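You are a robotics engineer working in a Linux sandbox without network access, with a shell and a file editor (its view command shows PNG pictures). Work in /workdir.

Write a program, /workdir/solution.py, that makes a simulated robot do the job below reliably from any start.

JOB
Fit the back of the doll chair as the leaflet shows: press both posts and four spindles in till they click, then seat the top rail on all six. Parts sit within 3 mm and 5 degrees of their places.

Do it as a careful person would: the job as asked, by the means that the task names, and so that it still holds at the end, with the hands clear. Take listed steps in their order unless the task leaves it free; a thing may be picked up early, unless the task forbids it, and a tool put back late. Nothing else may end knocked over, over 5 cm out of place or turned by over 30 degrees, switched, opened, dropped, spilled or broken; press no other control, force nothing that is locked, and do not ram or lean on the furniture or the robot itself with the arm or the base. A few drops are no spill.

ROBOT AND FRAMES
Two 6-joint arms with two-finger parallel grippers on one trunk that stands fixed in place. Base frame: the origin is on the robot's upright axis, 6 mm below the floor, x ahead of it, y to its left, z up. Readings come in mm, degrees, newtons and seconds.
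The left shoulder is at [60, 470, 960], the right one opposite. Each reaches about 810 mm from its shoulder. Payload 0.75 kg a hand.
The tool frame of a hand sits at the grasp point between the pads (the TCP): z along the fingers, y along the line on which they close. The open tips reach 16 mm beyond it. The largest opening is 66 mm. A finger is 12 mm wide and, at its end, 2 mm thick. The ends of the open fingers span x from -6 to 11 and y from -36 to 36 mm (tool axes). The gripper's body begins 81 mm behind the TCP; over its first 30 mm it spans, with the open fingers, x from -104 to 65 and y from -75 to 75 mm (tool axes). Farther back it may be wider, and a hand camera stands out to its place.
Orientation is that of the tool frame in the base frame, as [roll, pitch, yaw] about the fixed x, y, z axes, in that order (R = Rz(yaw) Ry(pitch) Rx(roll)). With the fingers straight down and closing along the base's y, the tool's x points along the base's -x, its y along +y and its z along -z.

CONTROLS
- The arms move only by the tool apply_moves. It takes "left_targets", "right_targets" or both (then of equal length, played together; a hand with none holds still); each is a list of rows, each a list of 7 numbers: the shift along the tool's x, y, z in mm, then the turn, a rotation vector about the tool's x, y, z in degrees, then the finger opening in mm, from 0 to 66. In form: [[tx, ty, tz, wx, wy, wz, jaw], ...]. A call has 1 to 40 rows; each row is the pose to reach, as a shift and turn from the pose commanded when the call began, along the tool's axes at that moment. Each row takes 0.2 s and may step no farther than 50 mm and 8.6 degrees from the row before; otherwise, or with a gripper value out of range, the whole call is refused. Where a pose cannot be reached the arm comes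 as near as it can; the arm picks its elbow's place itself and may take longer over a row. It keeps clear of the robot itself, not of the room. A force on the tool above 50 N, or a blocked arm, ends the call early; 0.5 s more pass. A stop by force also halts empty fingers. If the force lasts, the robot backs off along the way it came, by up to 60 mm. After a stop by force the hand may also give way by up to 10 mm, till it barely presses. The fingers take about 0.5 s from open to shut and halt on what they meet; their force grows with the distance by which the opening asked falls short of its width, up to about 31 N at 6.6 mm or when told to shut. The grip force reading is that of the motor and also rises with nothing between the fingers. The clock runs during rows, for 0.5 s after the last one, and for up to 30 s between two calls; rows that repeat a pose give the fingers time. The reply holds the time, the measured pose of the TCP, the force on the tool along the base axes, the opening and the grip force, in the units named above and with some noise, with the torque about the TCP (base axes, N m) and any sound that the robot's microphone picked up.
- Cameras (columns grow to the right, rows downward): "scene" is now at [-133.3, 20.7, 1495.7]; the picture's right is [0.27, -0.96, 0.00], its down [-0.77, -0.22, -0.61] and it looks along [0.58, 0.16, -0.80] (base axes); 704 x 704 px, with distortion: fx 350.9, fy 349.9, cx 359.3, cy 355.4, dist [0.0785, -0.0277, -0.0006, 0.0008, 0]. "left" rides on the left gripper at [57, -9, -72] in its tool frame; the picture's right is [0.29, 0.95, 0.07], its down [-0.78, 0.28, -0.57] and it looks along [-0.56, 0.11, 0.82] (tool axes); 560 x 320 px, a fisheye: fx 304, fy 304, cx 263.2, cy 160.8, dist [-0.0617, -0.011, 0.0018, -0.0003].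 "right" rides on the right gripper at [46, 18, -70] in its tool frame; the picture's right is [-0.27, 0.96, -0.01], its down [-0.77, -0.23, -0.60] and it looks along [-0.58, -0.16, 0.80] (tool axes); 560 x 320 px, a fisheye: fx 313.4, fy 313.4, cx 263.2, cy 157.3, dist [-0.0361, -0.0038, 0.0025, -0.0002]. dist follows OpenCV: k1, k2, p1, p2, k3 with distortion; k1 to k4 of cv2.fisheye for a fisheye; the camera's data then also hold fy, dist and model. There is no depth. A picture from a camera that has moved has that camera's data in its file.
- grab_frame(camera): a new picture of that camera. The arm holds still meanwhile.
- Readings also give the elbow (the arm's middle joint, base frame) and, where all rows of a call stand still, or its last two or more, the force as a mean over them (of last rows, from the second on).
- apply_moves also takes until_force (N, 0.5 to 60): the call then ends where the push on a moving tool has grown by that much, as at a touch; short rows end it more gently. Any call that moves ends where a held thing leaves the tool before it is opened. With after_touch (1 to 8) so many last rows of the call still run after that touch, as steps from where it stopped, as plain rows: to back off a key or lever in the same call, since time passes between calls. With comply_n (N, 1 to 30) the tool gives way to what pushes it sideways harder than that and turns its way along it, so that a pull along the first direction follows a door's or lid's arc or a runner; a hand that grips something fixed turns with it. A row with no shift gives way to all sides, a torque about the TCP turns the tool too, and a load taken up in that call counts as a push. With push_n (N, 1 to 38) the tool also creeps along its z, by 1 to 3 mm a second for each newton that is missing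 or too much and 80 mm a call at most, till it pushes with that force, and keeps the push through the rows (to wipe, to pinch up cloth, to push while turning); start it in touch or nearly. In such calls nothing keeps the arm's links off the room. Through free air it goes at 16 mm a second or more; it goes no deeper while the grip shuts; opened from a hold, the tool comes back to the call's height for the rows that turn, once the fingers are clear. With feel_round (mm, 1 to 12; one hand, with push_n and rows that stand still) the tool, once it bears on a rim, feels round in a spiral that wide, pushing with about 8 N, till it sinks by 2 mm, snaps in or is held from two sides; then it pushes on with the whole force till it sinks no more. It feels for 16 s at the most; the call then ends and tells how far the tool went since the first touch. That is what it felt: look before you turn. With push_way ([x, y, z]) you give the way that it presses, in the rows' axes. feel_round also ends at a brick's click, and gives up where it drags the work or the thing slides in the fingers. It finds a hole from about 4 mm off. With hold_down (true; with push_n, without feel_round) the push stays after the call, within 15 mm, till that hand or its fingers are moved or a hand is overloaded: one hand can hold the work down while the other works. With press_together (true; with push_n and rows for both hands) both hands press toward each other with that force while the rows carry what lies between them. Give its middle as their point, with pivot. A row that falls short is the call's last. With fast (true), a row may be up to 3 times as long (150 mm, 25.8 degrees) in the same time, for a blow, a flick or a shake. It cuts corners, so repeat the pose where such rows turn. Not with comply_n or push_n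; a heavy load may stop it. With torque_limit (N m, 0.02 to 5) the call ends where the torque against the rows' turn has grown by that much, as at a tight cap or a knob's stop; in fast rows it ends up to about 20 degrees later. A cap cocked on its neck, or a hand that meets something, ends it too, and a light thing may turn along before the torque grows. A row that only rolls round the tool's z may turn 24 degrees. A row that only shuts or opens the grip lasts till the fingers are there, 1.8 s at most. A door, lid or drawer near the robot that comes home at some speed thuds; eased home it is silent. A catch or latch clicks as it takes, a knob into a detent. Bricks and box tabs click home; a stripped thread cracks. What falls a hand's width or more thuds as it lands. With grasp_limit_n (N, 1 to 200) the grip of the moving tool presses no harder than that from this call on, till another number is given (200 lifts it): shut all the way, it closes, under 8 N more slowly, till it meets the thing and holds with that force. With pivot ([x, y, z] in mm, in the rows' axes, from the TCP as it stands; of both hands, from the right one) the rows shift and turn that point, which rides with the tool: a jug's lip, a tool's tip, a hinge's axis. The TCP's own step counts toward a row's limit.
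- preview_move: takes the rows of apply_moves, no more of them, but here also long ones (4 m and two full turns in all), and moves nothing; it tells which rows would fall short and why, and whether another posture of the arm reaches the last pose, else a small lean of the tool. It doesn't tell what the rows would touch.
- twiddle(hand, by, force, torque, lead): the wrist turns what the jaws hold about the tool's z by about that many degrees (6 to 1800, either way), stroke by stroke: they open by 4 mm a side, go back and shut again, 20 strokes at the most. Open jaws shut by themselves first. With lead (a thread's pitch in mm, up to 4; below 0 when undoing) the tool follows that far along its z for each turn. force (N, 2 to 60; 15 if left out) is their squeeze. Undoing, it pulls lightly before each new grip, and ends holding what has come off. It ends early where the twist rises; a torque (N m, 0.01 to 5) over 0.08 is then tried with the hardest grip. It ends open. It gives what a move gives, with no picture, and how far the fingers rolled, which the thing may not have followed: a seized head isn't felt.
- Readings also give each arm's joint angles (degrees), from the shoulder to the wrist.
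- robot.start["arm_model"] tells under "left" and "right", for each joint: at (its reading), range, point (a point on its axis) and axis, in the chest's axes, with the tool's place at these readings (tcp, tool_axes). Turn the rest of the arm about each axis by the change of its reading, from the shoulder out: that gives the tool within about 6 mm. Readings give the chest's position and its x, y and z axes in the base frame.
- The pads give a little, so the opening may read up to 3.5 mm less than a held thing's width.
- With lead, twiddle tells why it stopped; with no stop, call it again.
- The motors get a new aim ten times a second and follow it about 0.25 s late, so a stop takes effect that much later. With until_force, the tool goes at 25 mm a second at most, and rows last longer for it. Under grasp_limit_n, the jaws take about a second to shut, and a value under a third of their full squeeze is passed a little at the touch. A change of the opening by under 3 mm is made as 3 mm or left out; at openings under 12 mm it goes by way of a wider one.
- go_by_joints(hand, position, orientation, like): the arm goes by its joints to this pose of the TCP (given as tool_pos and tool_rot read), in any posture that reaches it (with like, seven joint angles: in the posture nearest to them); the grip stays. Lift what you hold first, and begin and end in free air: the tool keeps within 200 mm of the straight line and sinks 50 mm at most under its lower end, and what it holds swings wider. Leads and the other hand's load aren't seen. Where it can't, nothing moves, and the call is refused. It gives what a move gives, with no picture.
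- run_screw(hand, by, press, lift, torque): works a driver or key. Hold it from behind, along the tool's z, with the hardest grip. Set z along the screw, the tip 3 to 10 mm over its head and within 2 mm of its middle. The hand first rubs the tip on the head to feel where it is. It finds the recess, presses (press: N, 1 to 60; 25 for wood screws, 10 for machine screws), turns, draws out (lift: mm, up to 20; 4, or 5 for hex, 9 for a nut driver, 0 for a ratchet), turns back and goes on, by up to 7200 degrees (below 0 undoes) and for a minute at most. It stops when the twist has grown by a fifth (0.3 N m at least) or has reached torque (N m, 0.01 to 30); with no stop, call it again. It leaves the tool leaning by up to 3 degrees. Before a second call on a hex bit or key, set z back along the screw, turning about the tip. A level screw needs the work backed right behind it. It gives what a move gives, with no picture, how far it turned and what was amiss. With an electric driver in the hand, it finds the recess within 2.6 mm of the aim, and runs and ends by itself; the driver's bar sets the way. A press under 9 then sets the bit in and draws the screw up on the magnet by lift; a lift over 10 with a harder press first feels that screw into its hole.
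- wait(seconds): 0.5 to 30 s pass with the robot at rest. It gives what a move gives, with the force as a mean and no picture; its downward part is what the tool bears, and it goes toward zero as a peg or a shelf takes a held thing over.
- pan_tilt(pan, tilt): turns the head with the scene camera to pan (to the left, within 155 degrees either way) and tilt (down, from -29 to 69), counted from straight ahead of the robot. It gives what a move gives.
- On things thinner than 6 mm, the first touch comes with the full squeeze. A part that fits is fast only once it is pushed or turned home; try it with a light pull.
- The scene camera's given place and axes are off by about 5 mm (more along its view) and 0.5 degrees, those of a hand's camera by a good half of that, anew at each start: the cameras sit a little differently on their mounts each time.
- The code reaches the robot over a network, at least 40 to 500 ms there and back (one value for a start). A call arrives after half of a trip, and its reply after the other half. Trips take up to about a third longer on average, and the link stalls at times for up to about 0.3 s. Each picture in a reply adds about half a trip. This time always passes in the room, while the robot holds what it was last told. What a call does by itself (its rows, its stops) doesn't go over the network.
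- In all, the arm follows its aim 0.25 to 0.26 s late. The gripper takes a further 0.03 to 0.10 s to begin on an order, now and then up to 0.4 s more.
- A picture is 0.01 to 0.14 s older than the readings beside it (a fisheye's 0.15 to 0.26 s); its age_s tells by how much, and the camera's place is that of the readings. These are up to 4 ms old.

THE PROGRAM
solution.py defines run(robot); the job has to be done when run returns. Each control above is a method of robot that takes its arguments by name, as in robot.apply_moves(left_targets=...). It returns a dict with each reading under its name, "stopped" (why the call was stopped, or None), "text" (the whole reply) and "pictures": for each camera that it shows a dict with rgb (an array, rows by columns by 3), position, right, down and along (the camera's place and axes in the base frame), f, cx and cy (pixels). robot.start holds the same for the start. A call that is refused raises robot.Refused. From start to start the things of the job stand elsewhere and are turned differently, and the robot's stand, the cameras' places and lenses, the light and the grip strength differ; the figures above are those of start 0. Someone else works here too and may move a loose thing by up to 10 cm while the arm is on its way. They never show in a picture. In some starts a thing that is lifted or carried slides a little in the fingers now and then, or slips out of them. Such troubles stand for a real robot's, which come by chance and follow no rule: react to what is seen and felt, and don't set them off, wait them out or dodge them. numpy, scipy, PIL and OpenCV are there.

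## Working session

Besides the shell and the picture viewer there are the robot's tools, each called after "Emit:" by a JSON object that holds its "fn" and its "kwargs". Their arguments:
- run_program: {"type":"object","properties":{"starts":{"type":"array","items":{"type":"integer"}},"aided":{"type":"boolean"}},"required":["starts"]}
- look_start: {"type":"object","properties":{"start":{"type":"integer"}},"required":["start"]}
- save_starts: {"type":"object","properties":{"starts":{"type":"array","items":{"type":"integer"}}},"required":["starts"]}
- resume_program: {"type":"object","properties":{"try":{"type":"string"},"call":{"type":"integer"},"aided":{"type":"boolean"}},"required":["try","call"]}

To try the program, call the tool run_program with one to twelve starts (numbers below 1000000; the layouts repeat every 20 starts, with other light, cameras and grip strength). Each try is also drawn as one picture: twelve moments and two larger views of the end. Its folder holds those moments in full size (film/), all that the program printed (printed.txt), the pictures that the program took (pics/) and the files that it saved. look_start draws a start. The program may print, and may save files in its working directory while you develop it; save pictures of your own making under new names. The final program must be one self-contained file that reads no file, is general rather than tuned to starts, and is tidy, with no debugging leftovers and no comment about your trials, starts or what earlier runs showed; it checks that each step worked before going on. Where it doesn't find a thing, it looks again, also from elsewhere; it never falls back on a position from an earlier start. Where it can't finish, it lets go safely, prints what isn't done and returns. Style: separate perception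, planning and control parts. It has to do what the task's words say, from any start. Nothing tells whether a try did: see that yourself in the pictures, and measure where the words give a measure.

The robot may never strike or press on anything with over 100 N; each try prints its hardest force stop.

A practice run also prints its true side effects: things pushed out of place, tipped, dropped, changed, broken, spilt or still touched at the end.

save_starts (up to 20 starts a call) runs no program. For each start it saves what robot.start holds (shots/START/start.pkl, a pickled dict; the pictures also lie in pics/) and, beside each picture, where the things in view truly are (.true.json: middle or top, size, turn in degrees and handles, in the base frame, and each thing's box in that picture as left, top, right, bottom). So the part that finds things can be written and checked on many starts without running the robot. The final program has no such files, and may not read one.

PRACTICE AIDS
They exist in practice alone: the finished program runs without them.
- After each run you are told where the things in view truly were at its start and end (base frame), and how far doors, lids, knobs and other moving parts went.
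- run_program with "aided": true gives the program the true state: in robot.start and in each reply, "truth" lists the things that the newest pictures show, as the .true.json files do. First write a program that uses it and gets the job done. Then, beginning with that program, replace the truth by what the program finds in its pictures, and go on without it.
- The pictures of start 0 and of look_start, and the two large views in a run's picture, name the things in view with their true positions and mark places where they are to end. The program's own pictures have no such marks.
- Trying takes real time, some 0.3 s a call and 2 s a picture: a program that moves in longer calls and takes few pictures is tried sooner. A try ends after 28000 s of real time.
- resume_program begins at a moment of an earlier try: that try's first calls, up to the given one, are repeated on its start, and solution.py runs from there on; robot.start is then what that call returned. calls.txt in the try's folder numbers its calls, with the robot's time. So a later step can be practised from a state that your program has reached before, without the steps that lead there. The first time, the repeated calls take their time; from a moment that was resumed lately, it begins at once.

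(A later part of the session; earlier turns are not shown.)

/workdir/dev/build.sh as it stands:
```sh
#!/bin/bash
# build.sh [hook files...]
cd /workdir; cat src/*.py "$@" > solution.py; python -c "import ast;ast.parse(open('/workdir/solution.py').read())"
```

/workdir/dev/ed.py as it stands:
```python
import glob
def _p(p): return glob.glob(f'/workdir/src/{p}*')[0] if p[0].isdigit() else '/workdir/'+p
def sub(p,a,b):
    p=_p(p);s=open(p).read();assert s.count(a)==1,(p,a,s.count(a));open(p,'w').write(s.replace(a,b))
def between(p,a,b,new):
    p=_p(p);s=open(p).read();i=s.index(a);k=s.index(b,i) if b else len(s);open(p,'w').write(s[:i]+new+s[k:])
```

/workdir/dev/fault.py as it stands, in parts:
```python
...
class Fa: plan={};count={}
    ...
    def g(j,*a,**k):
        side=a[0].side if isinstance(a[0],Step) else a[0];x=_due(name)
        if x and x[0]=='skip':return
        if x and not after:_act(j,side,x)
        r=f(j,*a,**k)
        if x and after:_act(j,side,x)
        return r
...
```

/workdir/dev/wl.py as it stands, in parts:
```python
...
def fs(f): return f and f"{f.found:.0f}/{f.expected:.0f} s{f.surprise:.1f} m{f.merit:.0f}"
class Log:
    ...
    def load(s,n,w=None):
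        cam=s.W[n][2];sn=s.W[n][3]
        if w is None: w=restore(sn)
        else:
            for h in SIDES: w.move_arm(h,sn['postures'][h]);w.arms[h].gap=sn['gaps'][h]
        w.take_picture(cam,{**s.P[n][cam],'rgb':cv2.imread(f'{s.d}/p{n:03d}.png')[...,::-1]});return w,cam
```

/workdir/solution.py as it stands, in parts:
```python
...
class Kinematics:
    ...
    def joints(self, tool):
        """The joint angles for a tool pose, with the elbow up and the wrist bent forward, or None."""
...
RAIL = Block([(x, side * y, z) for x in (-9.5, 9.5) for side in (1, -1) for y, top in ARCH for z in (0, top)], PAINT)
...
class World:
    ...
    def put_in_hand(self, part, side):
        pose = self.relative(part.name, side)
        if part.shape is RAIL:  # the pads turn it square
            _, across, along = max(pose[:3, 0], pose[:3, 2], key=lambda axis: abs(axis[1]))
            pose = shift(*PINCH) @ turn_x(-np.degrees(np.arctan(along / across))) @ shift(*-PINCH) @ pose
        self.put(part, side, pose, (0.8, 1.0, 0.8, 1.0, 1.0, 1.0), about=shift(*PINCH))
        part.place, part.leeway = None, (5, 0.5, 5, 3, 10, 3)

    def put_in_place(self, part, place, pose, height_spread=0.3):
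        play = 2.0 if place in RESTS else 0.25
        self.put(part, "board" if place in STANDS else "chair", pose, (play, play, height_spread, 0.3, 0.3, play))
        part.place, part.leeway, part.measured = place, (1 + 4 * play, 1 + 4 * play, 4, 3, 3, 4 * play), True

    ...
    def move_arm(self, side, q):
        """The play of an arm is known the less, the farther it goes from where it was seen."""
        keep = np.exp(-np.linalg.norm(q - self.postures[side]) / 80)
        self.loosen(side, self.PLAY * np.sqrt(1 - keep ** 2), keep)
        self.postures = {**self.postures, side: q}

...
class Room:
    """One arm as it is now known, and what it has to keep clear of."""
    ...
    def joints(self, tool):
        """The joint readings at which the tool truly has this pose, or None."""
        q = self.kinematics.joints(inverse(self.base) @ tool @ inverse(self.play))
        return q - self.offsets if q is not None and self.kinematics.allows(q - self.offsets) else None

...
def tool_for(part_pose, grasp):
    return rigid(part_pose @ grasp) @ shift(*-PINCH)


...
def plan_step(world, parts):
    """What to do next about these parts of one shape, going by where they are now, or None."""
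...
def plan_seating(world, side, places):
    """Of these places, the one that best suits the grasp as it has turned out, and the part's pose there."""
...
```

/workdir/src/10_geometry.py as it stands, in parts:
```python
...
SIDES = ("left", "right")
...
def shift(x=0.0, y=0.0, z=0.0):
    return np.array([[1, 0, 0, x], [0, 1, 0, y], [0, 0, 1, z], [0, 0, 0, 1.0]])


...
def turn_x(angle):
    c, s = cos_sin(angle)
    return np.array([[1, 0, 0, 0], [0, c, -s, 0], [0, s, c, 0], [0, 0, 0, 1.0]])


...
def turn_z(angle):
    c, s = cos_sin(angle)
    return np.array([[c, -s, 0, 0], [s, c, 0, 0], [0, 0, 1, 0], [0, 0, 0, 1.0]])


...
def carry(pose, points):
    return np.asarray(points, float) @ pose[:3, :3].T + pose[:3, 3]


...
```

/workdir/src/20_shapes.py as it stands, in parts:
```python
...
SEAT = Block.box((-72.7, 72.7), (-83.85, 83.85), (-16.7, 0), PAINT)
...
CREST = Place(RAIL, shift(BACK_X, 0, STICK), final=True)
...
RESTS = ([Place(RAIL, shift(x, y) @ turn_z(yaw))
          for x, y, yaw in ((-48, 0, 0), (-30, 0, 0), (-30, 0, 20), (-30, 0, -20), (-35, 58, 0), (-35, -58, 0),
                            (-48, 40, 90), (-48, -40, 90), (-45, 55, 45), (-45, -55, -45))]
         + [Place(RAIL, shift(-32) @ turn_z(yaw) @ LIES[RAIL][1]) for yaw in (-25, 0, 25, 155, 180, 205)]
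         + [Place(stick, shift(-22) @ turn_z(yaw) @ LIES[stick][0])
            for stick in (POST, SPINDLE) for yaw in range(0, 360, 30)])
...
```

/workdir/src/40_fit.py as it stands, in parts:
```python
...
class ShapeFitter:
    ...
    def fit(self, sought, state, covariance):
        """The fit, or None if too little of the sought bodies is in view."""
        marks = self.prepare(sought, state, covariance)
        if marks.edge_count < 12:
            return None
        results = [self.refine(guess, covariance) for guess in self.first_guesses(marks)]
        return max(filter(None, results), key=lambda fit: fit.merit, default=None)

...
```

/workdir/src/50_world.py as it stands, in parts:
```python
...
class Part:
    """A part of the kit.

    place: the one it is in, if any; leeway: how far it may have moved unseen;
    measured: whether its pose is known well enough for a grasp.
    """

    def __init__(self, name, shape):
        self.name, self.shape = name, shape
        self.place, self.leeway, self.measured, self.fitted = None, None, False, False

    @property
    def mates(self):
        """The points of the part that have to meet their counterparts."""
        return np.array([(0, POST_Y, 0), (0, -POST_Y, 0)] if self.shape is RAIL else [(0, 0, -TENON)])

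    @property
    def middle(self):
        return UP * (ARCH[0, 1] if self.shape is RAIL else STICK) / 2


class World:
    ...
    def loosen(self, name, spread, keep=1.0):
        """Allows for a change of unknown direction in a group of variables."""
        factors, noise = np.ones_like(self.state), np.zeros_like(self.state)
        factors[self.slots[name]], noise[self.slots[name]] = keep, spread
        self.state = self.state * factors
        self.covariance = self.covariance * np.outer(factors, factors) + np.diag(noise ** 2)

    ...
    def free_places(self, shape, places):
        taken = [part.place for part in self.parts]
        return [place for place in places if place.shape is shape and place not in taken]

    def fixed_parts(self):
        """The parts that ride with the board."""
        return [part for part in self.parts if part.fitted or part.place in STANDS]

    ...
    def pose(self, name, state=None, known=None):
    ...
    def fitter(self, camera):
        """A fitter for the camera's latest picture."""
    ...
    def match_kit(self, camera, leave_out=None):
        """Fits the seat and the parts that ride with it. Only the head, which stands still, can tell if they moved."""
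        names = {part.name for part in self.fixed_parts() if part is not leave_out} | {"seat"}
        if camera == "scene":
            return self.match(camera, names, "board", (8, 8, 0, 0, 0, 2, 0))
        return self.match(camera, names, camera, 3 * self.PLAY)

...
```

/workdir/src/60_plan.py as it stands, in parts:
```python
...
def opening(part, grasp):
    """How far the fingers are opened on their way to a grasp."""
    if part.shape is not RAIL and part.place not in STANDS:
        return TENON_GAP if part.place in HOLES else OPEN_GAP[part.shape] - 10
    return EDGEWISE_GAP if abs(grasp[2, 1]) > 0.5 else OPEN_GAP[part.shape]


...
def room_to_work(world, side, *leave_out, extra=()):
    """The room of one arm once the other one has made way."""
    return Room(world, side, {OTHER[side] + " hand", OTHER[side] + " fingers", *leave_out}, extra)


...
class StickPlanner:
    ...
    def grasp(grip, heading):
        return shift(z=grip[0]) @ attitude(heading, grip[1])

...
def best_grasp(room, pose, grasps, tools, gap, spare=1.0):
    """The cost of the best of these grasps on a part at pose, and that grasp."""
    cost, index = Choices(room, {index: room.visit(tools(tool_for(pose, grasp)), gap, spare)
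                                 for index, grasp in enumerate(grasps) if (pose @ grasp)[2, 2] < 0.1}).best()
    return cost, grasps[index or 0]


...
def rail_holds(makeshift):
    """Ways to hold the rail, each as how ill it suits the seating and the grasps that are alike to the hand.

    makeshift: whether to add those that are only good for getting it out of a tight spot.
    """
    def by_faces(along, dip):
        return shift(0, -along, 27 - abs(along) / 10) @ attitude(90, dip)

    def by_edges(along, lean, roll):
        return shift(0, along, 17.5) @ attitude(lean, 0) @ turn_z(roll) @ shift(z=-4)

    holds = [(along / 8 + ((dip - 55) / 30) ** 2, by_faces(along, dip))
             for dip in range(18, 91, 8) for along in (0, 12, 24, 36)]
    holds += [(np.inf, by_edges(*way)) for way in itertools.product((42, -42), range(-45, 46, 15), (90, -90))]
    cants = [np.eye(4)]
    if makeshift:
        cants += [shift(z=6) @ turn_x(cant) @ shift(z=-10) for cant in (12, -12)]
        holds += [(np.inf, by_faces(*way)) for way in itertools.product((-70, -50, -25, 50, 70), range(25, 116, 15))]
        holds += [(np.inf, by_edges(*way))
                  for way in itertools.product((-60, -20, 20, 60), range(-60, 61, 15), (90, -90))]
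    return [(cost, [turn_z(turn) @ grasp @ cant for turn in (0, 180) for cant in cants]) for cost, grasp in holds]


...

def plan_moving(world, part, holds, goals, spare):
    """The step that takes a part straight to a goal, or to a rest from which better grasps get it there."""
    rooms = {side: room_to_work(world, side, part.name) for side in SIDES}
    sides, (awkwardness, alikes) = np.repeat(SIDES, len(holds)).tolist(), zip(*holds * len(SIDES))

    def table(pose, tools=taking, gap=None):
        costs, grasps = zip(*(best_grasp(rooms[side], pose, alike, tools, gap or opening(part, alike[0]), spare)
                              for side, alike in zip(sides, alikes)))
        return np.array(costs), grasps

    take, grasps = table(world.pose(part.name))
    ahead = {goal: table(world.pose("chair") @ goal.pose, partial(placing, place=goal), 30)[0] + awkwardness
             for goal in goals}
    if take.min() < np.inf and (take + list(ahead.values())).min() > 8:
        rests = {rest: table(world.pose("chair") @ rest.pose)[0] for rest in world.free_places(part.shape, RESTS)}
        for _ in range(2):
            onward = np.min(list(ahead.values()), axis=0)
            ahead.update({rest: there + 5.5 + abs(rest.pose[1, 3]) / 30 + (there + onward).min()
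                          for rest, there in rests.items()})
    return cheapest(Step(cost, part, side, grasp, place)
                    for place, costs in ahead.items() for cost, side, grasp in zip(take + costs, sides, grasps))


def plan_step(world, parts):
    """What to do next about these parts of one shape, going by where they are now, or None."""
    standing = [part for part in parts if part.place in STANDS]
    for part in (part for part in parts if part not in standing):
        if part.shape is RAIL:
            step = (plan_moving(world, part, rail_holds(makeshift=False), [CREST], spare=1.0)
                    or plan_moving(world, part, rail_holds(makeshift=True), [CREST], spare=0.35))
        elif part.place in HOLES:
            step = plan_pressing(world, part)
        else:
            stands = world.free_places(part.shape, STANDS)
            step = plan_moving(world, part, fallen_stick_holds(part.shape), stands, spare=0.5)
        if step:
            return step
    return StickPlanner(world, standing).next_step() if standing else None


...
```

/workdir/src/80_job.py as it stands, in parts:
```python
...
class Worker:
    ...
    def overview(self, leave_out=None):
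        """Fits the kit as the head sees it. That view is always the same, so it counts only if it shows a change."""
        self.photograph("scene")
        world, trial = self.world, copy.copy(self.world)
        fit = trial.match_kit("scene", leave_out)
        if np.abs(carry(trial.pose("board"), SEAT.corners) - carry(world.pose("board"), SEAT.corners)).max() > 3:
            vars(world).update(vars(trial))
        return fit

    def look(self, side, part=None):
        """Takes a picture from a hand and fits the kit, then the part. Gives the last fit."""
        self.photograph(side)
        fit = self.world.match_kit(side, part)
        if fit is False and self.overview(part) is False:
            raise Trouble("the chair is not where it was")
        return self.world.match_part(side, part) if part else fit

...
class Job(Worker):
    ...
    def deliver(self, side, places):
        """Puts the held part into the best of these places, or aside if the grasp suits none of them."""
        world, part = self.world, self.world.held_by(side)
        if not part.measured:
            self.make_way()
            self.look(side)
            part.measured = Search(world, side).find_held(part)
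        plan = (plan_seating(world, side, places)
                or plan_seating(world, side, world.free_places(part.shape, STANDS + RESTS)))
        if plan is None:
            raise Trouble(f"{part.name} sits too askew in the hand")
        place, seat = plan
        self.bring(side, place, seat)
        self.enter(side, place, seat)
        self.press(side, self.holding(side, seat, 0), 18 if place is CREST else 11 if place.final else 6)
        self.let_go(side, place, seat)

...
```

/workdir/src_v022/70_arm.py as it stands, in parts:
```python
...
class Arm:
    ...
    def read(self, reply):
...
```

Emit:
{"fn": "run_program", "kwargs": {"starts": [33,22,29,30,31,34,37,38,39,25,21,27], "aided": true}}

```text
start 33: the program ran to its end; ended at 662 s after 321 calls; force stops 0; side effects: none; picture: runs/027_start33/film.png
truly, at the start (base frame, mm): top rail middle [509.0, 245.0, 778.0], turned -144.0 degrees; back post middle [391.0, 272.0, 822.0], turned 150.0 degrees; back post middle [397.0, 197.0, 822.0], turned -99.0 degrees; spindle middle [427.0, -138.0, 822.0], turned 104.0 degrees; spindle middle [433.0, -212.0, 822.0], turned 143.0 degrees; spindle middle [520.0, -130.0, 822.0], turned 29.0 degrees; spindle middle [526.0, -204.0, 822.0], turned 111.0 degrees; doll chair middle [497.0, 28.0, 812.0], turned -85.0 degrees; chair work board middle [478.0, 26.0, 758.0], turned -85.0 degrees
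truly, at the end (base frame, mm): top rail middle [551.0, 32.0, 975.0], turned -85.0 degrees; back post middle [556.0, -31.0, 911.0], turned -177.0 degrees; back post middle [545.0, 95.0, 911.0], turned -109.0 degrees; spindle middle [552.0, 20.0, 911.0], turned 68.0 degrees; spindle middle [548.0, 69.0, 911.0], turned 93.0 degrees; spindle middle [554.0, -4.0, 911.0], turned -54.0 degrees; spindle middle [550.0, 44.0, 911.0], turned 71.0 degrees; doll chair middle [497.0, 28.0, 812.0], turned -85.0 degrees
Trouble: dropped.
All six sticks have clicked home and the top rail is seated.
END calls 321 t 661.6 cpu 87

start 22: the program ran to its end; ended at 703 s after 374 calls; force stops 0; side effects: none; picture: runs/027_start22/film.png
truly, at the start (base frame, mm): top rail middle [419.0, 337.0, 781.0], turned -74.0 degrees; back post middle [292.0, 363.0, 827.0], turned 136.0 degrees; back post middle [301.0, 284.0, 827.0], turned -44.0 degrees; spindle middle [339.0, -71.0, 827.0], turned 161.0 degrees; spindle middle [347.0, -150.0, 827.0], turned -19.0 degrees; spindle middle [437.0, -61.0, 827.0], turned -69.0 degrees; spindle middle [446.0, -140.0, 827.0], turned -119.0 degrees; doll chair middle [409.0, 106.0, 817.0], turned -84.0 degrees; chair work board middle [390.0, 104.0, 759.0], turned -84.0 degrees
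truly, at the end (base frame, mm): top rail middle [468.0, 111.0, 990.0], turned -84.0 degrees; back post middle [474.0, 44.0, 921.0], turned -171.0 degrees; back post middle [460.0, 179.0, 921.0], turned -7.0 degrees; spindle middle [471.0, 73.0, 921.0], turned 155.0 degrees; spindle middle [466.0, 124.0, 921.0], turned -2.0 degrees; spindle middle [468.0, 99.0, 921.0], turned -91.0 degrees; spindle middle [463.0, 150.0, 921.0], turned -89.0 degrees; doll chair middle [410.0, 106.0, 817.0], turned -84.0 degrees; chair work board middle [390.0, 103.0, 759.0], turned -84.0 degrees; folded teal t-shirt middle [430.0, -609.0, 770.0]
Trouble: the chair is not where it was.
Trouble: dropped.
All six sticks have clicked home and the top rail is seated.
END calls 374 t 703.3 cpu 74

start 29: the program ran to its end; ended at 728 s after 358 calls; force stops 0; side effects: none; picture: runs/027_start29/film.png
truly, at the start (base frame, mm): top rail middle [450.0, 289.0, 786.0], turned 87.0 degrees; back post middle [322.0, 334.0, 831.0], turned -154.0 degrees; back post middle [337.0, 258.0, 831.0], turned 124.0 degrees; spindle middle [402.0, -83.0, 831.0], turned 143.0 degrees; spindle middle [417.0, -159.0, 831.0], turned 67.0 degrees; spindle middle [497.0, -65.0, 831.0], turned 156.0 degrees; spindle middle [511.0, -141.0, 831.0], turned 113.0 degrees; doll chair middle [456.0, 94.0, 820.0], turned -79.0 degrees; chair work board middle [438.0, 91.0, 765.0], turned -79.0 degrees; folded teal t-shirt middle [585.0, -576.0, 776.0]; folded teal t-shirt middle [592.0, -572.0, 756.0]
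truly, at the end (base frame, mm): top rail middle [512.0, 104.0, 989.0], turned 101.0 degrees; back post middle [524.0, 40.0, 922.0], turned -97.0 degrees; back post middle [499.0, 169.0, 922.0], turned 147.0 degrees; spindle middle [505.0, 142.0, 922.0], turned 168.0 degrees; spindle middle [509.0, 117.0, 922.0], turned 120.0 degrees; spindle middle [519.0, 68.0, 922.0], turned 72.0 degrees; spindle middle [514.0, 92.0, 922.0], turned 54.0 degrees; doll chair middle [457.0, 94.0, 821.0], turned -79.0 degrees
Trouble: dropped.
All six sticks have clicked home and the top rail is seated.
END calls 358 t 727.7 cpu 84

start 30: the program ran to its end; ended at 822 s after 363 calls; force stops 0; side effects: none; picture: runs/027_start30/film.png
truly, at the start (base frame, mm): top rail middle [432.0, 290.0, 776.0], turned 180.0 degrees; back post middle [300.0, 324.0, 820.0], turned -133.0 degrees; back post middle [306.0, 248.0, 820.0], turned 2.0 degrees; spindle middle [334.0, -96.0, 820.0], turned -159.0 degrees; spindle middle [340.0, -172.0, 820.0], turned -164.0 degrees; spindle middle [429.0, -88.0, 820.0], turned -159.0 degrees; spindle middle [436.0, -164.0, 820.0], turned 149.0 degrees; folded teal t-shirt middle [433.0, -658.0, 766.0]; doll chair middle [407.0, 73.0, 810.0], turned -85.0 degrees; folded teal t-shirt middle [440.0, -654.0, 746.0]; chair work board middle [387.0, 72.0, 755.0], turned -85.0 degrees
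truly, at the end (base frame, mm): top rail middle [462.0, 77.0, 978.0], turned 95.0 degrees; back post middle [467.0, 13.0, 911.0], turned -79.0 degrees; back post middle [457.0, 143.0, 911.0], turned 45.0 degrees; spindle middle [459.0, 115.0, 911.0], turned -131.0 degrees; spindle middle [461.0, 90.0, 911.0], turned -134.0 degrees; spindle middle [465.0, 41.0, 911.0], turned 110.0 degrees; spindle middle [463.0, 65.0, 911.0], turned 115.0 degrees; doll chair middle [407.0, 73.0, 811.0], turned -85.0 degrees
Trouble: dropped.
All six sticks have clicked home and the top rail is seated.
END calls 363 t 821.8 cpu 89

start 31: the program ran to its end; ended at 783 s after 350 calls; force stops 0; side effects: none; picture: runs/027_start31/film.png
truly, at the start (base frame, mm): top rail middle [458.0, 314.0, 786.0], turned 94.0 degrees; back post middle [328.0, 349.0, 830.0], turned 19.0 degrees; back post middle [331.0, 272.0, 830.0], turned -50.0 degrees; spindle middle [347.0, -75.0, 830.0], turned -71.0 degrees; spindle middle [351.0, -152.0, 830.0], turned 24.0 degrees; spindle middle [444.0, -71.0, 830.0], turned -93.0 degrees; spindle middle [447.0, -148.0, 830.0], turned -51.0 degrees; doll chair middle [426.0, 93.0, 820.0], turned -87.0 degrees; chair work board middle [407.0, 92.0, 765.0], turned -87.0 degrees
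truly, at the end (base frame, mm): top rail middle [483.0, 95.0, 989.0], turned 93.0 degrees; back post middle [486.0, 30.0, 922.0], turned 72.0 degrees; back post middle [480.0, 161.0, 922.0], turned -42.0 degrees; spindle middle [484.0, 58.0, 922.0], turned -77.0 degrees; spindle middle [482.0, 108.0, 922.0], turned 38.0 degrees; spindle middle [483.0, 83.0, 922.0], turned -118.0 degrees; spindle middle [481.0, 133.0, 922.0], turned -4.0 degrees; doll chair middle [427.0, 93.0, 821.0], turned -87.0 degrees; folded teal t-shirt middle [437.0, -604.0, 776.0]; chair work board middle [407.0, 92.0, 765.0], turned -87.0 degrees
Trouble: dropped.
All six sticks have clicked home and the top rail is seated.
END calls 350 t 782.5 cpu 78

start 34: the program ran to its end; ended at 653 s after 325 calls; force stops 0; side effects: none; picture: runs/027_start34/film.png
truly, at the start (base frame, mm): top rail middle [476.0, 258.0, 777.0], turned -145.0 degrees; back post middle [355.0, 298.0, 822.0], turned 64.0 degrees; back post middle [354.0, 221.0, 822.0], turned 131.0 degrees; spindle middle [353.0, -125.0, 822.0], turned -76.0 degrees; spindle middle [353.0, -202.0, 822.0], turned 114.0 degrees; spindle middle [450.0, -125.0, 822.0], turned -13.0 degrees; spindle middle [449.0, -202.0, 822.0], turned -87.0 degrees; doll chair middle [440.0, 38.0, 812.0], turned -90.0 degrees; chair work board middle [421.0, 38.0, 757.0], turned -90.0 degrees
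truly, at the end (base frame, mm): top rail middle [497.0, 38.0, 980.0], turned 90.0 degrees; back post middle [496.0, -27.0, 913.0], turned 90.0 degrees; back post middle [496.0, 103.0, 913.0], turned 144.0 degrees; spindle middle [496.0, 75.0, 913.0], turned -46.0 degrees; spindle middle [496.0, 50.0, 913.0], turned 131.0 degrees; spindle middle [496.0, 0.0, 913.0], turned -103.0 degrees; spindle middle [496.0, 25.0, 913.0], turned -121.0 degrees; doll chair middle [440.0, 38.0, 812.0], turned -90.0 degrees
Trouble: dropped.
All six sticks have clicked home and the top rail is seated.
END calls 325 t 652.7 cpu 70

start 37: the program ran to its end; ended at 680 s after 344 calls; force stops 0; side effects: none; picture: runs/027_start37/film.png
truly, at the start (base frame, mm): top rail middle [488.0, 290.0, 771.0], turned 135.0 degrees; back post middle [349.0, 324.0, 817.0], turned 15.0 degrees; back post middle [355.0, 245.0, 817.0], turned 119.0 degrees; spindle middle [379.0, -110.0, 817.0], turned 78.0 degrees; spindle middle [385.0, -188.0, 817.0], turned -149.0 degrees; spindle middle [478.0, -103.0, 817.0], turned 92.0 degrees; spindle middle [483.0, -182.0, 817.0], turned 148.0 degrees; doll chair middle [456.0, 64.0, 807.0], turned -86.0 degrees; chair work board middle [437.0, 63.0, 750.0], turned -86.0 degrees
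truly, at the end (base frame, mm): top rail middle [514.0, 68.0, 979.0], turned 94.0 degrees; back post middle [518.0, 1.0, 911.0], turned 35.0 degrees; back post middle [509.0, 135.0, 911.0], turned 88.0 degrees; spindle middle [516.0, 30.0, 911.0], turned 92.0 degrees; spindle middle [511.0, 106.0, 911.0], turned 145.0 degrees; spindle middle [514.0, 55.0, 911.0], turned 37.0 degrees; spindle middle [513.0, 81.0, 911.0], turned 95.0 degrees; doll chair middle [456.0, 64.0, 807.0], turned -86.0 degrees
Trouble: dropped.
All six sticks have clicked home and the top rail is seated.
END calls 344 t 680.4 cpu 93

start 38: the program ran to its end; ended at 1397 s after 608 calls; force stops 0; side effects: none; picture: runs/027_start38/film.png
truly, at the start (base frame, mm): top rail middle [451.0, 201.0, 769.0], turned -63.0 degrees; back post middle [353.0, 267.0, 814.0], turned 77.0 degrees; back post middle [341.0, 191.0, 814.0], turned -90.0 degrees; spindle middle [283.0, -147.0, 814.0], turned -179.0 degrees; spindle middle [271.0, -222.0, 814.0], turned -85.0 degrees; spindle middle [377.0, -163.0, 814.0], turned -88.0 degrees; spindle middle [365.0, -238.0, 814.0], turned 97.0 degrees; doll chair middle [395.0, -2.0, 804.0], turned -100.0 degrees; chair work board middle [376.0, 2.0, 749.0], turned -100.0 degrees; chair leaflet middle [612.0, -312.0, 862.0], turned -94.0 degrees
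truly, at the end (base frame, mm): top rail middle [364.0, 3.0, 867.0], turned -75.0 degrees; back post middle [439.0, -75.0, 904.0], turned 92.0 degrees; back post middle [460.0, 53.0, 904.0], turned -76.0 degrees; spindle middle [443.0, -48.0, 904.0], turned -152.0 degrees; spindle middle [456.0, 26.0, 904.0], turned -134.0 degrees; spindle middle [448.0, -23.0, 904.0], turned -164.0 degrees; spindle middle [452.0, 1.0, 904.0], turned 77.0 degrees; chair leaflet middle [612.0, -312.0, 862.0], turned -94.0 degrees; doll chair middle [395.0, -2.0, 804.0], turned -100.0 degrees
Trouble: dropped.
Trouble: stopped in row 8 (left hand): the held thing left the tool; the commanded pose is now the measured one.
Trouble: top rail is not between the fingers.
Trouble: top rail is not where it was.
Not fitted: top rail.
END calls 608 t 1396.8 cpu 348

start 39: the program ran to its end; ended at 573 s after 283 calls; force stops 0; side effects: none; picture: runs/027_start39/film.png
truly, at the start (base frame, mm): top rail middle [460.0, 256.0, 770.0], turned 53.0 degrees; back post middle [349.0, 318.0, 815.0], turned -114.0 degrees; back post middle [357.0, 241.0, 815.0], turned 116.0 degrees; spindle middle [393.0, -104.0, 815.0], turned -39.0 degrees; spindle middle [401.0, -181.0, 815.0], turned -40.0 degrees; spindle middle [489.0, -94.0, 815.0], turned -103.0 degrees; spindle middle [497.0, -171.0, 815.0], turned -19.0 degrees; doll chair middle [463.0, 68.0, 805.0], turned -84.0 degrees; chair work board middle [443.0, 66.0, 750.0], turned -84.0 degrees
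truly, at the end (base frame, mm): top rail middle [519.0, 73.0, 974.0], turned -84.0 degrees; back post middle [525.0, 9.0, 907.0], turned -59.0 degrees; back post middle [511.0, 139.0, 907.0], turned -168.0 degrees; spindle middle [522.0, 36.0, 907.0], turned -24.0 degrees; spindle middle [514.0, 111.0, 907.0], turned -91.0 degrees; spindle middle [520.0, 61.0, 907.0], turned -165.0 degrees; spindle middle [517.0, 86.0, 907.0], turned -67.0 degrees; doll chair middle [463.0, 68.0, 805.0], turned -84.0 degrees
Trouble: dropped.
All six sticks have clicked home and the top rail is seated.
END calls 283 t 572.7 cpu 72

start 25: the program ran to its end; ended at 1377 s after 490 calls; force stops 0; side effects: none; picture: runs/027_start25/film.png
truly, at the start (base frame, mm): top rail middle [484.0, 136.0, 781.0], turned 24.0 degrees; back post middle [400.0, 216.0, 824.0], turned 14.0 degrees; back post middle [385.0, 143.0, 824.0], turned -126.0 degrees; spindle middle [317.0, -186.0, 824.0], turned 158.0 degrees; spindle middle [302.0, -259.0, 824.0], turned -170.0 degrees; spindle middle [408.0, -205.0, 824.0], turned -55.0 degrees; spindle middle [393.0, -278.0, 824.0], turned 5.0 degrees; doll chair middle [431.0, -48.0, 814.0], turned -102.0 degrees; chair work board middle [413.0, -44.0, 761.0], turned -102.0 degrees; chair leaflet middle [611.0, -368.0, 871.0], turned -100.0 degrees
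truly, at the end (base frame, mm): top rail middle [451.0, 107.0, 830.0], turned 97.0 degrees; back post middle [497.0, 3.0, 913.0], turned -12.0 degrees; back post middle [472.0, -121.0, 913.0], turned -172.0 degrees; spindle middle [477.0, -94.0, 913.0], turned 175.0 degrees; spindle middle [487.0, -47.0, 913.0], turned 141.0 degrees; spindle middle [482.0, -71.0, 913.0], turned -125.0 degrees; spindle middle [492.0, -23.0, 913.0], turned -32.0 degrees; chair leaflet middle [611.0, -368.0, 871.0], turned -100.0 degrees; doll chair middle [431.0, -48.0, 815.0], turned -102.0 degrees
Trouble: dropped.
Trouble: top rail is not to be seen.
Trouble: top rail is not to be seen.
Trouble: top rail is not to be seen.
Trouble: top rail is not to be seen.
Trouble: top rail is not to be seen.
Trouble: top rail is not to be seen.
Trouble: top rail is not to be seen.
Not fitted: top rail.
END calls 490 t 1377.1 cpu 214

start 21: the program ran to its end; ended at 1047 s after 385 calls; force stops 0; side effects: none; picture: runs/027_start21/film.png
truly, at the start (base frame, mm): top rail middle [506.0, 186.0, 775.0], turned -78.0 degrees; back post middle [399.0, 273.0, 820.0], turned -152.0 degrees; back post middle [385.0, 197.0, 820.0], turned -21.0 degrees; spindle middle [322.0, -145.0, 820.0], turned 35.0 degrees; spindle middle [308.0, -221.0, 820.0], turned -28.0 degrees; spindle middle [417.0, -163.0, 820.0], turned -92.0 degrees; spindle middle [403.0, -239.0, 820.0], turned -133.0 degrees; doll chair middle [437.0, 0.0, 810.0], turned -100.0 degrees; chair work board middle [418.0, 4.0, 754.0], turned -100.0 degrees; chair leaflet middle [654.0, -338.0, 867.0], turned -100.0 degrees
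truly, at the end (base frame, mm): top rail middle [716.0, 191.0, 755.0], turned 21.0 degrees; back post middle [481.0, -74.0, 912.0], turned -138.0 degrees; back post middle [505.0, 55.0, 912.0], turned 29.0 degrees; spindle middle [486.0, -47.0, 912.0], turned 65.0 degrees; spindle middle [495.0, 3.0, 912.0], turned -57.0 degrees; spindle middle [490.0, -22.0, 912.0], turned -162.0 degrees; spindle middle [499.0, 27.0, 912.0], turned 164.0 degrees; chair leaflet middle [654.0, -338.0, 867.0], turned -100.0 degrees; doll chair middle [437.0, 0.0, 810.0], turned -100.0 degrees
Trouble: stopped in row 10 (left hand): the held thing left the tool; the commanded pose is now the measured one.
Trouble: top rail is not between the fingers.
Trouble: dropped.
Trouble: top rail is not to be seen.
Trouble: top rail is not to be seen.
Trouble: top rail is not to be seen.
Trouble: top rail is not to be seen.
Trouble: top rail is not to be seen.
Not fitted: top rail.
END calls 385 t 1046.7 cpu 106

start 27: the program ran to its end; ended at 1094 s after 460 calls; force stops 0; side effects: none; picture: runs/027_start27/film.png
truly, at the start (base frame, mm): top rail middle [447.0, 258.0, 782.0], turned 3.0 degrees; back post middle [319.0, 309.0, 825.0], turned 100.0 degrees; back post middle [330.0, 235.0, 825.0], turned 149.0 degrees; spindle middle [382.0, -97.0, 825.0], turned 70.0 degrees; spindle middle [393.0, -171.0, 825.0], turned 60.0 degrees; spindle middle [474.0, -83.0, 825.0], turned 68.0 degrees; spindle middle [486.0, -157.0, 825.0], turned -48.0 degrees; doll chair middle [441.0, 72.0, 815.0], turned -81.0 degrees; chair work board middle [422.0, 70.0, 762.0], turned -81.0 degrees
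truly, at the end (base frame, mm): top rail middle [647.0, 118.0, 753.0], turned -118.0 degrees; back post middle [504.0, 18.0, 914.0], turned 156.0 degrees; back post middle [484.0, 144.0, 914.0], turned -133.0 degrees; spindle middle [500.0, 45.0, 914.0], turned 87.0 degrees; spindle middle [489.0, 117.0, 914.0], turned 6.0 degrees; spindle middle [496.0, 69.0, 914.0], turned 19.0 degrees; spindle middle [492.0, 93.0, 914.0], turned -98.0 degrees; doll chair middle [441.0, 72.0, 816.0], turned -81.0 degrees
Trouble: dropped.
Trouble: top rail is not to be seen.
Trouble: top rail is not to be seen.
Trouble: top rail is not to be seen.
Trouble: top rail is not to be seen.
Trouble: top rail is not to be seen.
Trouble: top rail is not to be seen.
Trouble: top rail is not to be seen.
Not fitted: top rail.
END calls 460 t 1094.2 cpu 134
```

```bash
cd /workdir && echo 21; grep -B9 -A12 -m1 "left the tool" runs/027_start21/trace.txt | grep -v "go_home\|> slide\|kit " | cut -c1-190; grep "approach Step(top" runs/027_start21/trace.txt; echo 38; sed -n '/FAULT/,$p' runs/027_start38/trace.txt | grep "approach Step\|> bring\|!!" | cut -c1-130; echo 22; grep -B6 -m1 "chair is not" runs/027_start22/trace.txt | cut -c1-200
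```

```text
21
        #207 l 11 t 470.1 F [-11.9, 5.2, 5.7] gap 46.1 z 792.3  
      #208 left top rail fit 88/90 s2.4 err [ 1.1  0.9 -1.2] tilt 0.2/0 miss [[-46.2, 186.8, -202.1], [3.7, 196.8, -201.8]] lean [0.2 0.3] doubt 0.58 (0.1s)
        #209 l 7 t 473.4 F [-12.2, 5.1, 7.2] gap 46.1 z 786.4  
      > settle left [507.5 190.  788.1] .. 1.0 4 [#209 t473]
    > pick_up left top rail [#209 t473]
      #210 l 2 t 474.9 F [-11.94, 5.09, 6.35] gap 18.4 z 786.4  
        #211 l 11 t 478.1 F [-3.8, 0.9, 0.2] gap 0.0 z 823.7 stopped in row 10 (left hand): the held thing left the tool; the commanded pose is now the measured one ['stopped in row 10 (left
        !! Trouble('stopped in row 10 (left hand): the held thing left the tool; the commanded pose is now the measured one')
  > recover [#211 t478]
    !! Trouble('top rail is not between the fingers')
  > recover [#211 t478]
    #212 l 3 t 479.6 F [-4.07, 1.0, 0.14] gap 0.0 z 823.7  
    #213 l 2 t 480.8 F [0.79, -0.27, -0.11] gap 8.0 z 823.7  
    #214 l 0 t 481.9 F [-0.5, -0.1, -2.7] gap 8.0 z 823.2  
    #215 r 3 t 483.4 F [-6.06, -2.38, -6.04] gap 65.6 z 1107.5  
  > advance [#215 t483]
    > review [#215 t483]
      #216 scene check 7 fit 349/399 s21.6
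      > spot_loose_parts [#216 t483]
    > approach Step(top rail,C,left,z27 y0 d42 c4.7) [#203 t459]
    > approach Step(top rail,C,left,z27 y0 d42 c4.6) [#221 t499]
38
      > bring left C [53.7  0.  93.9] [#263 t530]
          !! Trouble('dropped')
    > approach Step(top rail,r4,left,z15 y62 d-12 c17.6) [#274 t557]
      > bring left r12 [-49.2  -8.    9.5] [#283 t590]
          !! Trouble('stopped in row 8 (left hand): the held thing left the tool; the commanded pose is now the measured one')
    !! Trouble('top rail is not between the fingers')
    > approach Step(top rail,r4,left,z18 y61 d0 c15.6) [#295 t614]
      !! Trouble('top rail is not where it was')
    > approach Step(top rail,r4,left,z18 y60 d0 c14.7) [#306 t654]
      > bring left r12 [-49.2  -8.    9.5] [#316 t688]
    > approach Step(top rail,r4,left,z15 y60 d-12 c12.0) [#334 t723]
      > bring left r12 [-49.2  -8.    9.5] [#344 t760]
    > approach Step(top rail,r4,left,z15 y60 d-12 c12.0) [#364 t804]
      > bring left r12 [-49.2  -8.    9.5] [#374 t845]
    > approach Step(top rail,r4,left,z15 y60 d-12 c12.0) [#394 t879]
      > bring left r12 [-49.2  -8.    9.5] [#404 t917]
    > approach Step(top rail,r4,left,z15 y60 d-12 c11.9) [#421 t948]
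      > bring left r12 [-49.2  -8.    9.5] [#431 t986]
    > approach Step(top rail,r4,left,z15 y60 d-12 c11.9) [#448 t1017]
      > bring left r12 [-49.2  -8.    9.5] [#458 t1055]
    > approach Step(top rail,r4,left,z15 y60 d-12 c11.9) [#479 t1091]
      > bring left r12 [-49.2  -8.    9.5] [#489 t1129]
    > approach Step(top rail,r4,left,z15 y60 d-12 c11.9) [#508 t1162]
      > bring left r12 [-49.2  -8.    9.5] [#518 t1201]
    > approach Step(top rail,r4,left,z15 y60 d-12 c11.9) [#545 t1244]
      > bring left r12 [-49.2  -8.    9.5] [#555 t1281]
    > approach Step(top rail,r4,left,z15 y60 d-12 c11.9) [#577 t1318]
      > bring left r12 [-49.2  -8.    9.5] [#587 t1353]
22
    > pick_up left top rail [#315 t592]
      #316 l 2 t 592.9 F [-7.73, 0.69, 3.3] gap 18.9 z 792.3  
      > slide left [423.4 337.  833.7] 0.8 [#316 t593]
        #317 l 11 t 595.8 F [-1.8, -0.5, -9.7] gap 18.9 z 829.1  
      #318 left kit False board [415.6 103.4 873.5] 6.4 1.0401 chair [-0.1  0.9 -0.1] play [ 0.1  0.1 -0.3 -0.1  0.1 -0.1] err [ 3.6 -1.8  0.8] (0.1s)
      #319 scene check 7 False
      !! Trouble('the chair is not where it was')
```

```bash
cd /workdir && grep "scene check 7" runs/027_start22/trace.txt | tr -s ' ' | tr '\n' ';'; echo; grep -h "scene check [67]" runs/02[147]*/trace.txt | awk '{print $NF}' | sed 's/^s//' | sort -g | awk '{a[NR]=$1} END{print NR,a[1],a[2],a[3],a[4],a[5],a[6],"|",a[int(NR*.5)],a[int(NR*.9)],a[int(NR*.99)],a[NR]}'; sed -n '/#319 scene/,+22p' runs/027_start22/trace.txt | grep -v "go_home\|> travel\|= True" | cut -c1-170; python - <<'EOF'
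import cv2,numpy as np
a=cv2.imread('/workdir/runs/027_start22/p319.png')[150:470,130:530];b=cv2.imread('/workdir/runs/027_start22/o318_left.jpg')
cv2.imwrite('/workdir/v/t1.jpg',np.hstack([cv2.resize(a,None,fx=1.5,fy=1.5),cv2.resize(b,None,fx=.75,fy=.75)]))
EOF
```

```text
 #9 scene check 7 fit 360/399 s1.6; #63 scene check 7 fit 377/421 s2.0; #109 scene check 7 fit 372/427 s3.1; #161 scene check 7 fit 237/252 s1.7; #207 scene check 7 fit 354/401 s2.7; #253 scene check 7 fit 218/256 s1.9; #303 scene check 7 fit 98/113 s0.9; #319 scene check 7 False; #322 scene check 7 fit 317/366 s6.4; #330 scene check 7 fit 317/365 s6.8;
384 False False False False False False | 5.5 19.3 28.9 35.4
      #319 scene check 7 False
      !! Trouble('the chair is not where it was')
  > recover [#319 t596]
    #320 l 3 t 597.8 F [4.15, -0.49, -3.01] gap 18.9 z 828.7  
    #321 r 3 t 599.1 F [6.13, 2.65, 7.32] gap 66.1 z 1110.8  
  > advance [#321 t599]
    > review [#321 t599]
      #322 scene check 7 fit 317/366 s6.4
      > spot_loose_parts [#322 t599]
    > deliver left C [#322 t599]
      FAULT bring ('tip', 50)
      > slide left [421.7 338.3 857.7] [#322 t599]
        #323 l 9 t 602.1 F [-0.2, 0.0, -10.6] gap 18.9 z 852.1  
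      #324 l 19 t 606.5 F [-13.0, 0.5, 0.7] gap 18.9 z 843.3  
      #325 l 2 t 607.9 F [-13.25, 0.37, 1.34] gap 64.0 z 844.4  
      #326 l 4 t 609.3 F [-13.29, 0.28, 1.56] gap 64.0 z 844.4  
      !! Trouble('dropped')
  > recover [#326 t609]
    #327 l 3 t 610.6 F [0.05, 0.09, -1.0] gap 64.0 z 844.5  
    > back_off left [#327 t611]
      > slide left [456.8 373.3 891.6] 1.5 [#327 t611]
        #328 l 11 t 613.4 F [-2.4, 0.2, -7.2] gap 64.0 z 886.7  
    #329 r 3 t 614.6 F [5.87, 1.16, 6.85] gap 66.1 z 1111.0  
```

View /workdir/v/t1.jpg

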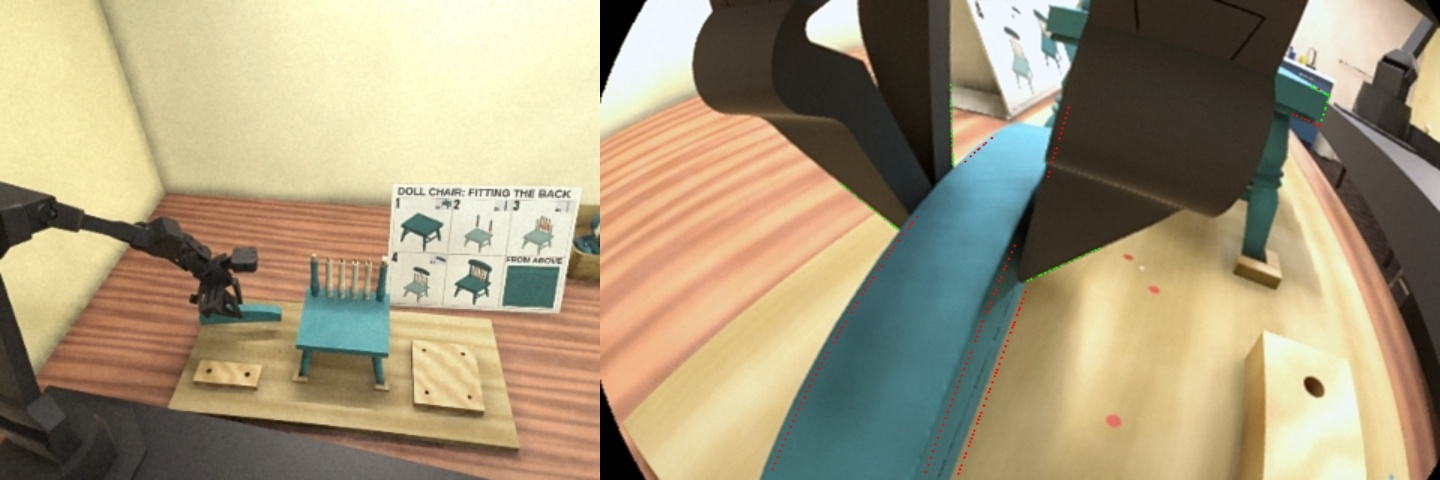

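```bash
cd /workdir && grep -c "scene check [67] False" runs/02[147]*/trace.txt | grep -v ":0"; cat > dev/s8.py <<'EOF'
exec(open('/workdir/dev/wl.py').read())
import re as RE
R=[]
for d in sorted(glob.glob('/workdir/runs/02[47]*')):
    c=RE.findall(r'#(\d+) scene check [67] (False|fit \S+ s([\d.]+))',open(d+'/trace.txt').read());c=sorted(c,key=lambda x:-float(x[2] or 99))[:3]
    L=Log(d)
    for n,f,_ in c:
        w,cam=L.load(int(n));row=[];txt=[]
        for lo in (0,1,2):
            t=copy.copy(w);t.loosen('scene camera',lo*np.array([1,1,2,.1,.1,.1]));raw=t.fitter(cam).fit({p.name for p in t.fixed_parts()}|{'seat'},t.state,t.covariance);g=t.match_kit(cam)
            mv=np.abs(carry(t.pose("board"), SEAT.corners) - carry(w.pose("board"), SEAT.corners)).max();row+=[g.surprise if g else 99,raw.found/raw.expected,mv];txt.append(f'{fs(raw)} {bool(g)} {mv:.1f}')
        R.append(row)
        if f=='False':print(d[-12:],n,*txt,sep=' | ')
print(np.percentile(R,(0,50,90,100),axis=0))
EOF
python dev/s8.py
```

```text
runs/021_start42005/trace.txt:1
runs/021_start44019/trace.txt:2
runs/021_start50006/trace.txt:1
runs/021_start52012/trace.txt:1
runs/027_start21/trace.txt:1
runs/027_start22/trace.txt:1
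runs/027_start25/trace.txt:1
runs/027_start37/trace.txt:1
/027_start21 | 195 | 7/30 s3.2 m-4 False 0.0 | 19/31 s4.9 m-3 False 0.0 | 12/29 s4.6 m-3 False 0.0
/027_start22 | 319 | 293/368 s71.2 m89 False 0.0 | 294/364 s70.2 m93 True 0.7 | 310/368 s78.8 m90 True 0.7
/027_start25 | 246 | 18/26 s1.1 m10 False 0.0 | 21/29 s0.7 m11 True 0.1 | 23/28 s0.5 m11 True 0.0
/027_start37 | 277 | 24/53 s3.7 m4 False 0.0 | 27/53 s8.5 m4 False 0.0 | 29/57 s9.0 m4 False 0.0
[[ 2.15  0.23  0.    0.69  0.51  0.    0.53  0.41  0.  ]
 [ 9.59  0.9   0.23  8.64  0.9   0.17  9.    0.9   0.13]
 [22.89  0.95  0.49 20.67  0.95  0.26 20.67  0.95  0.26]
 [99.    0.97 22.84 99.    0.97 22.48 99.    0.97 20.9 ]]
```

```bash
cd /workdir && sed -i "s/if f=='False':print/if row[2]>2:print/; s/\[:3\]$/[:99]/; s/for lo in (0,1,2)/for lo in (0,)/; s/02\[47\]\*/02[147]*/" dev/s8.py && timeout 560 python dev/s8.py
```

```text
1_start46009 | 290 | 333/394 s27.7 m176 True 10.5
1_start47018 | 282 | 436/485 s60.2 m186 True 20.8
1_start47018 | 285 | 413/455 s59.1 m180 True 20.8
1_start50006 | 293 | 305/355 s32.8 m128 True 8.0
1_start51007 | 239 | 286/317 s34.5 m127 True 12.5
/024_start12 | 9 | 360/402 s3.5 m218 True 2.3
/024_start13 | 9 | 338/393 s5.3 m197 True 2.8
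s/024_start3 | 9 | 436/473 s3.6 m273 True 2.4
s/024_start8 | 9 | 419/457 s5.4 m264 True 2.3
/027_start39 | 223 | 374/424 s237.8 m-53 True 22.8
/027_start39 | 216 | 36/72 s21.4 m-6 True 20.3
[[ 0.17  0.23  0.  ]
 [ 5.83  0.89  0.22]
 [20.48  0.95  0.66]
 [99.    0.97 22.84]]
```

```bash
cd /workdir && sed -n '/#216 scene/,/#226 /p' runs/027_start39/trace.txt | grep "scene check\|kit \|rail \|!!" | cut -c1-180; cat > /tmp/e.py <<'EOF'
import sys; sys.path.insert(0,'/workdir/dev')
from ed import *
between('80','''        if np.abs(carry(trial.pose("board")''','''
    def look(''','''        if np.abs(carry(trial.pose("board"), SEAT.corners) - carry(world.pose("board"), SEAT.corners)).max() > 3:
            if fit.found < 150:  # too much is hidden to be sure
                return None
            vars(world).update(vars(trial))
        return fit
''')
# canted grasps only for taking; a rest that the grasp turned out not to suit is not planned again
sub('50','''    measured: whether its pose is known well enough for a grasp.
''','''    measured: whether its pose is known well enough for a grasp; missed: places that it couldn't be brought to.
''')
sub('50','''        self.place, self.leeway, self.measured, self.fitted = None, None, False, False
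''','''        self.place, self.leeway, self.measured, self.fitted, self.missed = None, None, False, False, []
''')
between('60','''    cants = [np.eye(4)]
''','''        holds += [(np.inf, by_faces(*way))''','''    if makeshift:
''')
sub('60','''    return [(cost, [turn_z(turn) @ grasp @ cant for turn in (0, 180) for cant in cants]) for cost, grasp in holds]''','''    return [(cost, [grasp, turn_z(180) @ grasp]) for cost, grasp in holds]''')
between('60','''def plan_moving(''','''        for _ in range(2):
            onward''','''def plan_moving(world, part, holds, goals, spare, cants=(0,)):
    """The step that takes a part straight to a goal, or to a rest from which better grasps get it there.

    cants: angles by which the hand may be off square to the part when it takes it.
    """
    rooms = {side: room_to_work(world, side, part.name) for side in SIDES}
    sides, (awkwardness, alikes) = np.repeat(SIDES, len(holds)).tolist(), zip(*holds * len(SIDES))

    def table(pose, tools=taking, gap=None, spare=max(spare, 0.7), cants=(0,)):
        leans = [shift(z=6) @ turn_x(cant) @ shift(z=-6 - abs(cant) / 3) for cant in cants]
        costs, grasps = zip(*(best_grasp(rooms[side], pose, [grasp @ lean for grasp in alike for lean in leans],
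                                         tools, gap or opening(part, alike[0]), spare)
                              for side, alike in zip(sides, alikes)))
        return np.array(costs), grasps

    take, grasps = table(world.pose(part.name), spare=spare, cants=cants)
    ahead = {goal: table(world.pose("chair") @ goal.pose, partial(placing, place=goal), 30)[0] + awkwardness
             for goal in goals}
    if take.min() < np.inf and (take + list(ahead.values())).min() > 8:
        rests = {rest: table(world.pose("chair") @ rest.pose)[0]
                 for rest in world.free_places(part.shape, RESTS) if rest not in part.missed}
''')
sub('60','''[CREST], spare=0.35))''','''[CREST], spare=0.35, cants=(0, 12, -12)))''')
sub('80','''        place, seat = plan
''','''        place, seat = plan
        if place not in places:
            part.missed += places
''')
EOF
python /tmp/e.py; awk 'length>120' src/*.py; sed -n '/#344 t/,+0p;' runs/027_start38/trace.txt; grep "#34[0-4] left top rail" runs/027_start38/trace.txt | cut -c1-220; python dev/b2.py stand "range(20)" 2; python dev/b2.py flat "range(20)" 2
```

```text
      #216 scene check 7 fit 31/51 s8.5
        #216 scene check 1 None
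      > locate top rail [#216 t430]
        > inspect left top rail [432.0, 251.1, 770.9] 40 [#219 t444]
          #220 left kit fit 97/175 s6.2 board [438.7  64.6 860.2] 6.7 1.0127 chair [-0.4 -0.3 -0.1] play [-0.1 -0.2 -0.5  0.3 -0.1  0. ] err [-26.3  -3.9   0.2] (0.3s)
          > find_part top rail [432.0, 251.1, 770.9] 40 [#220 t444]
          #222 left kit False board [438.7  64.5 860.2] 6.8 1.0127 chair [-0.3 -0.3 -0.2] play [-0.  -0.1 -0.2  0.1 -0.1  0. ] err [-26.3  -4.    0.2] (0.3s)
          #223 scene check 7 fit 359/400 s35.4
          #223 left top rail fit 160/165 s10.0 err [-4.3  1.8  0.7] tilt 0.3/0 miss [[-82.2, 202.0, -201.4], [4.8, 168.5, -201.3]] lean [ 0.2 -0.2] doubt 2.06 (0.2s)
      #226 left kit fit 103/108 s21.0 board [459.1  71.3 860.2] 6.0 1.0129 chair [-0.3 -0.3 -0.2] play [-0.3  0.4  0.2 -0.1 -0.  -0.1] err [-5.9  2.7  0.3] (0.2s)
    > deliver left r4 [#344 t760]
      > bring left r12 [-49.2  -8.    9.5] [#344 t760]
        > go_home right [#344 t760]
        > travel left .. [#344 t760]
      #340 left top rail fit 147/207 s0.8 err [ 3.7 -3.7 -1.6] tilt 90.1/90 miss [[-130.9, -15.4, -85.5], [-76.4, -3.4, -85.1]] lean [52.  24.1] doubt 0.32 (0.2s)
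      #344 left top rail fit 124/177 s6.3 err [ 3.7 -3.7 -2.8] tilt 85.7/86 pinch z15.5 y-2.6 d-7.7 dip -78.1 56.8 miss [[-129.7, -15.0, -52.4], [-78.9, -4.6, -53.3]] lean [52.6 22.3] doubt 0.46 (0.2s)

 stand 40 40 0.839516398325 5.407949619

 flat 40 40 2.285826886325 5.395666654999999
```

```bash
cd /workdir && cat > dev/s9.py <<'EOF'
exec(open('/workdir/dev/wl.py').read())
L=Log('/workdir/runs/027_start38')
for n0 in (274,334):
    n=min(k for k in L.W if k>n0);w,cam=L.load(n);p=[p for p in w.parts if p.shape is RAIL][0]
    for _ in range(4):
        s=plan_step(w,[p])
        if s is None: print('none');break
        room=Room(w,s.side);w.move_arm(s.side,room.joints(tool_for(w.pose(p.name),s.grasp)));w.arms[s.side].gap=25;w.put_in_hand(p,s.side);r=plan_seating(w,s.side,[s.place])
        print(n0,round(s.cost,1),s.side,'CREST' if s.place is CREST else RESTS.index(s.place),s.grasp[:3,3],bool(r))
        if not r or s.place is CREST:break
        w.put_in_place(p,*r)
EOF
python dev/s9.py; dev/build.sh; rm -rf src_v028; cp -r src src_v028; grep -n "open(\|pickle\|json\|truth" solution.py; python -m pyflakes solution.py 2>&1 | head; md5sum solution.py; wc -l solution.py
```

```text
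274 33.8 left 12 [-7.52 62.01 15.42] True
274 14.6 left 4 [-3.89 66.74 15.42] True
274 3.0 left CREST [ 0.  0. 27.] True
334 14.6 left 4 [-3.89 66.74 15.42] True
334 3.0 left CREST [ 0.  0. 27.] True
python3.13: No module named pyflakes
d0d71ef9d4b2008215c0cf0042d1918d  solution.py
2134 solution.py
```

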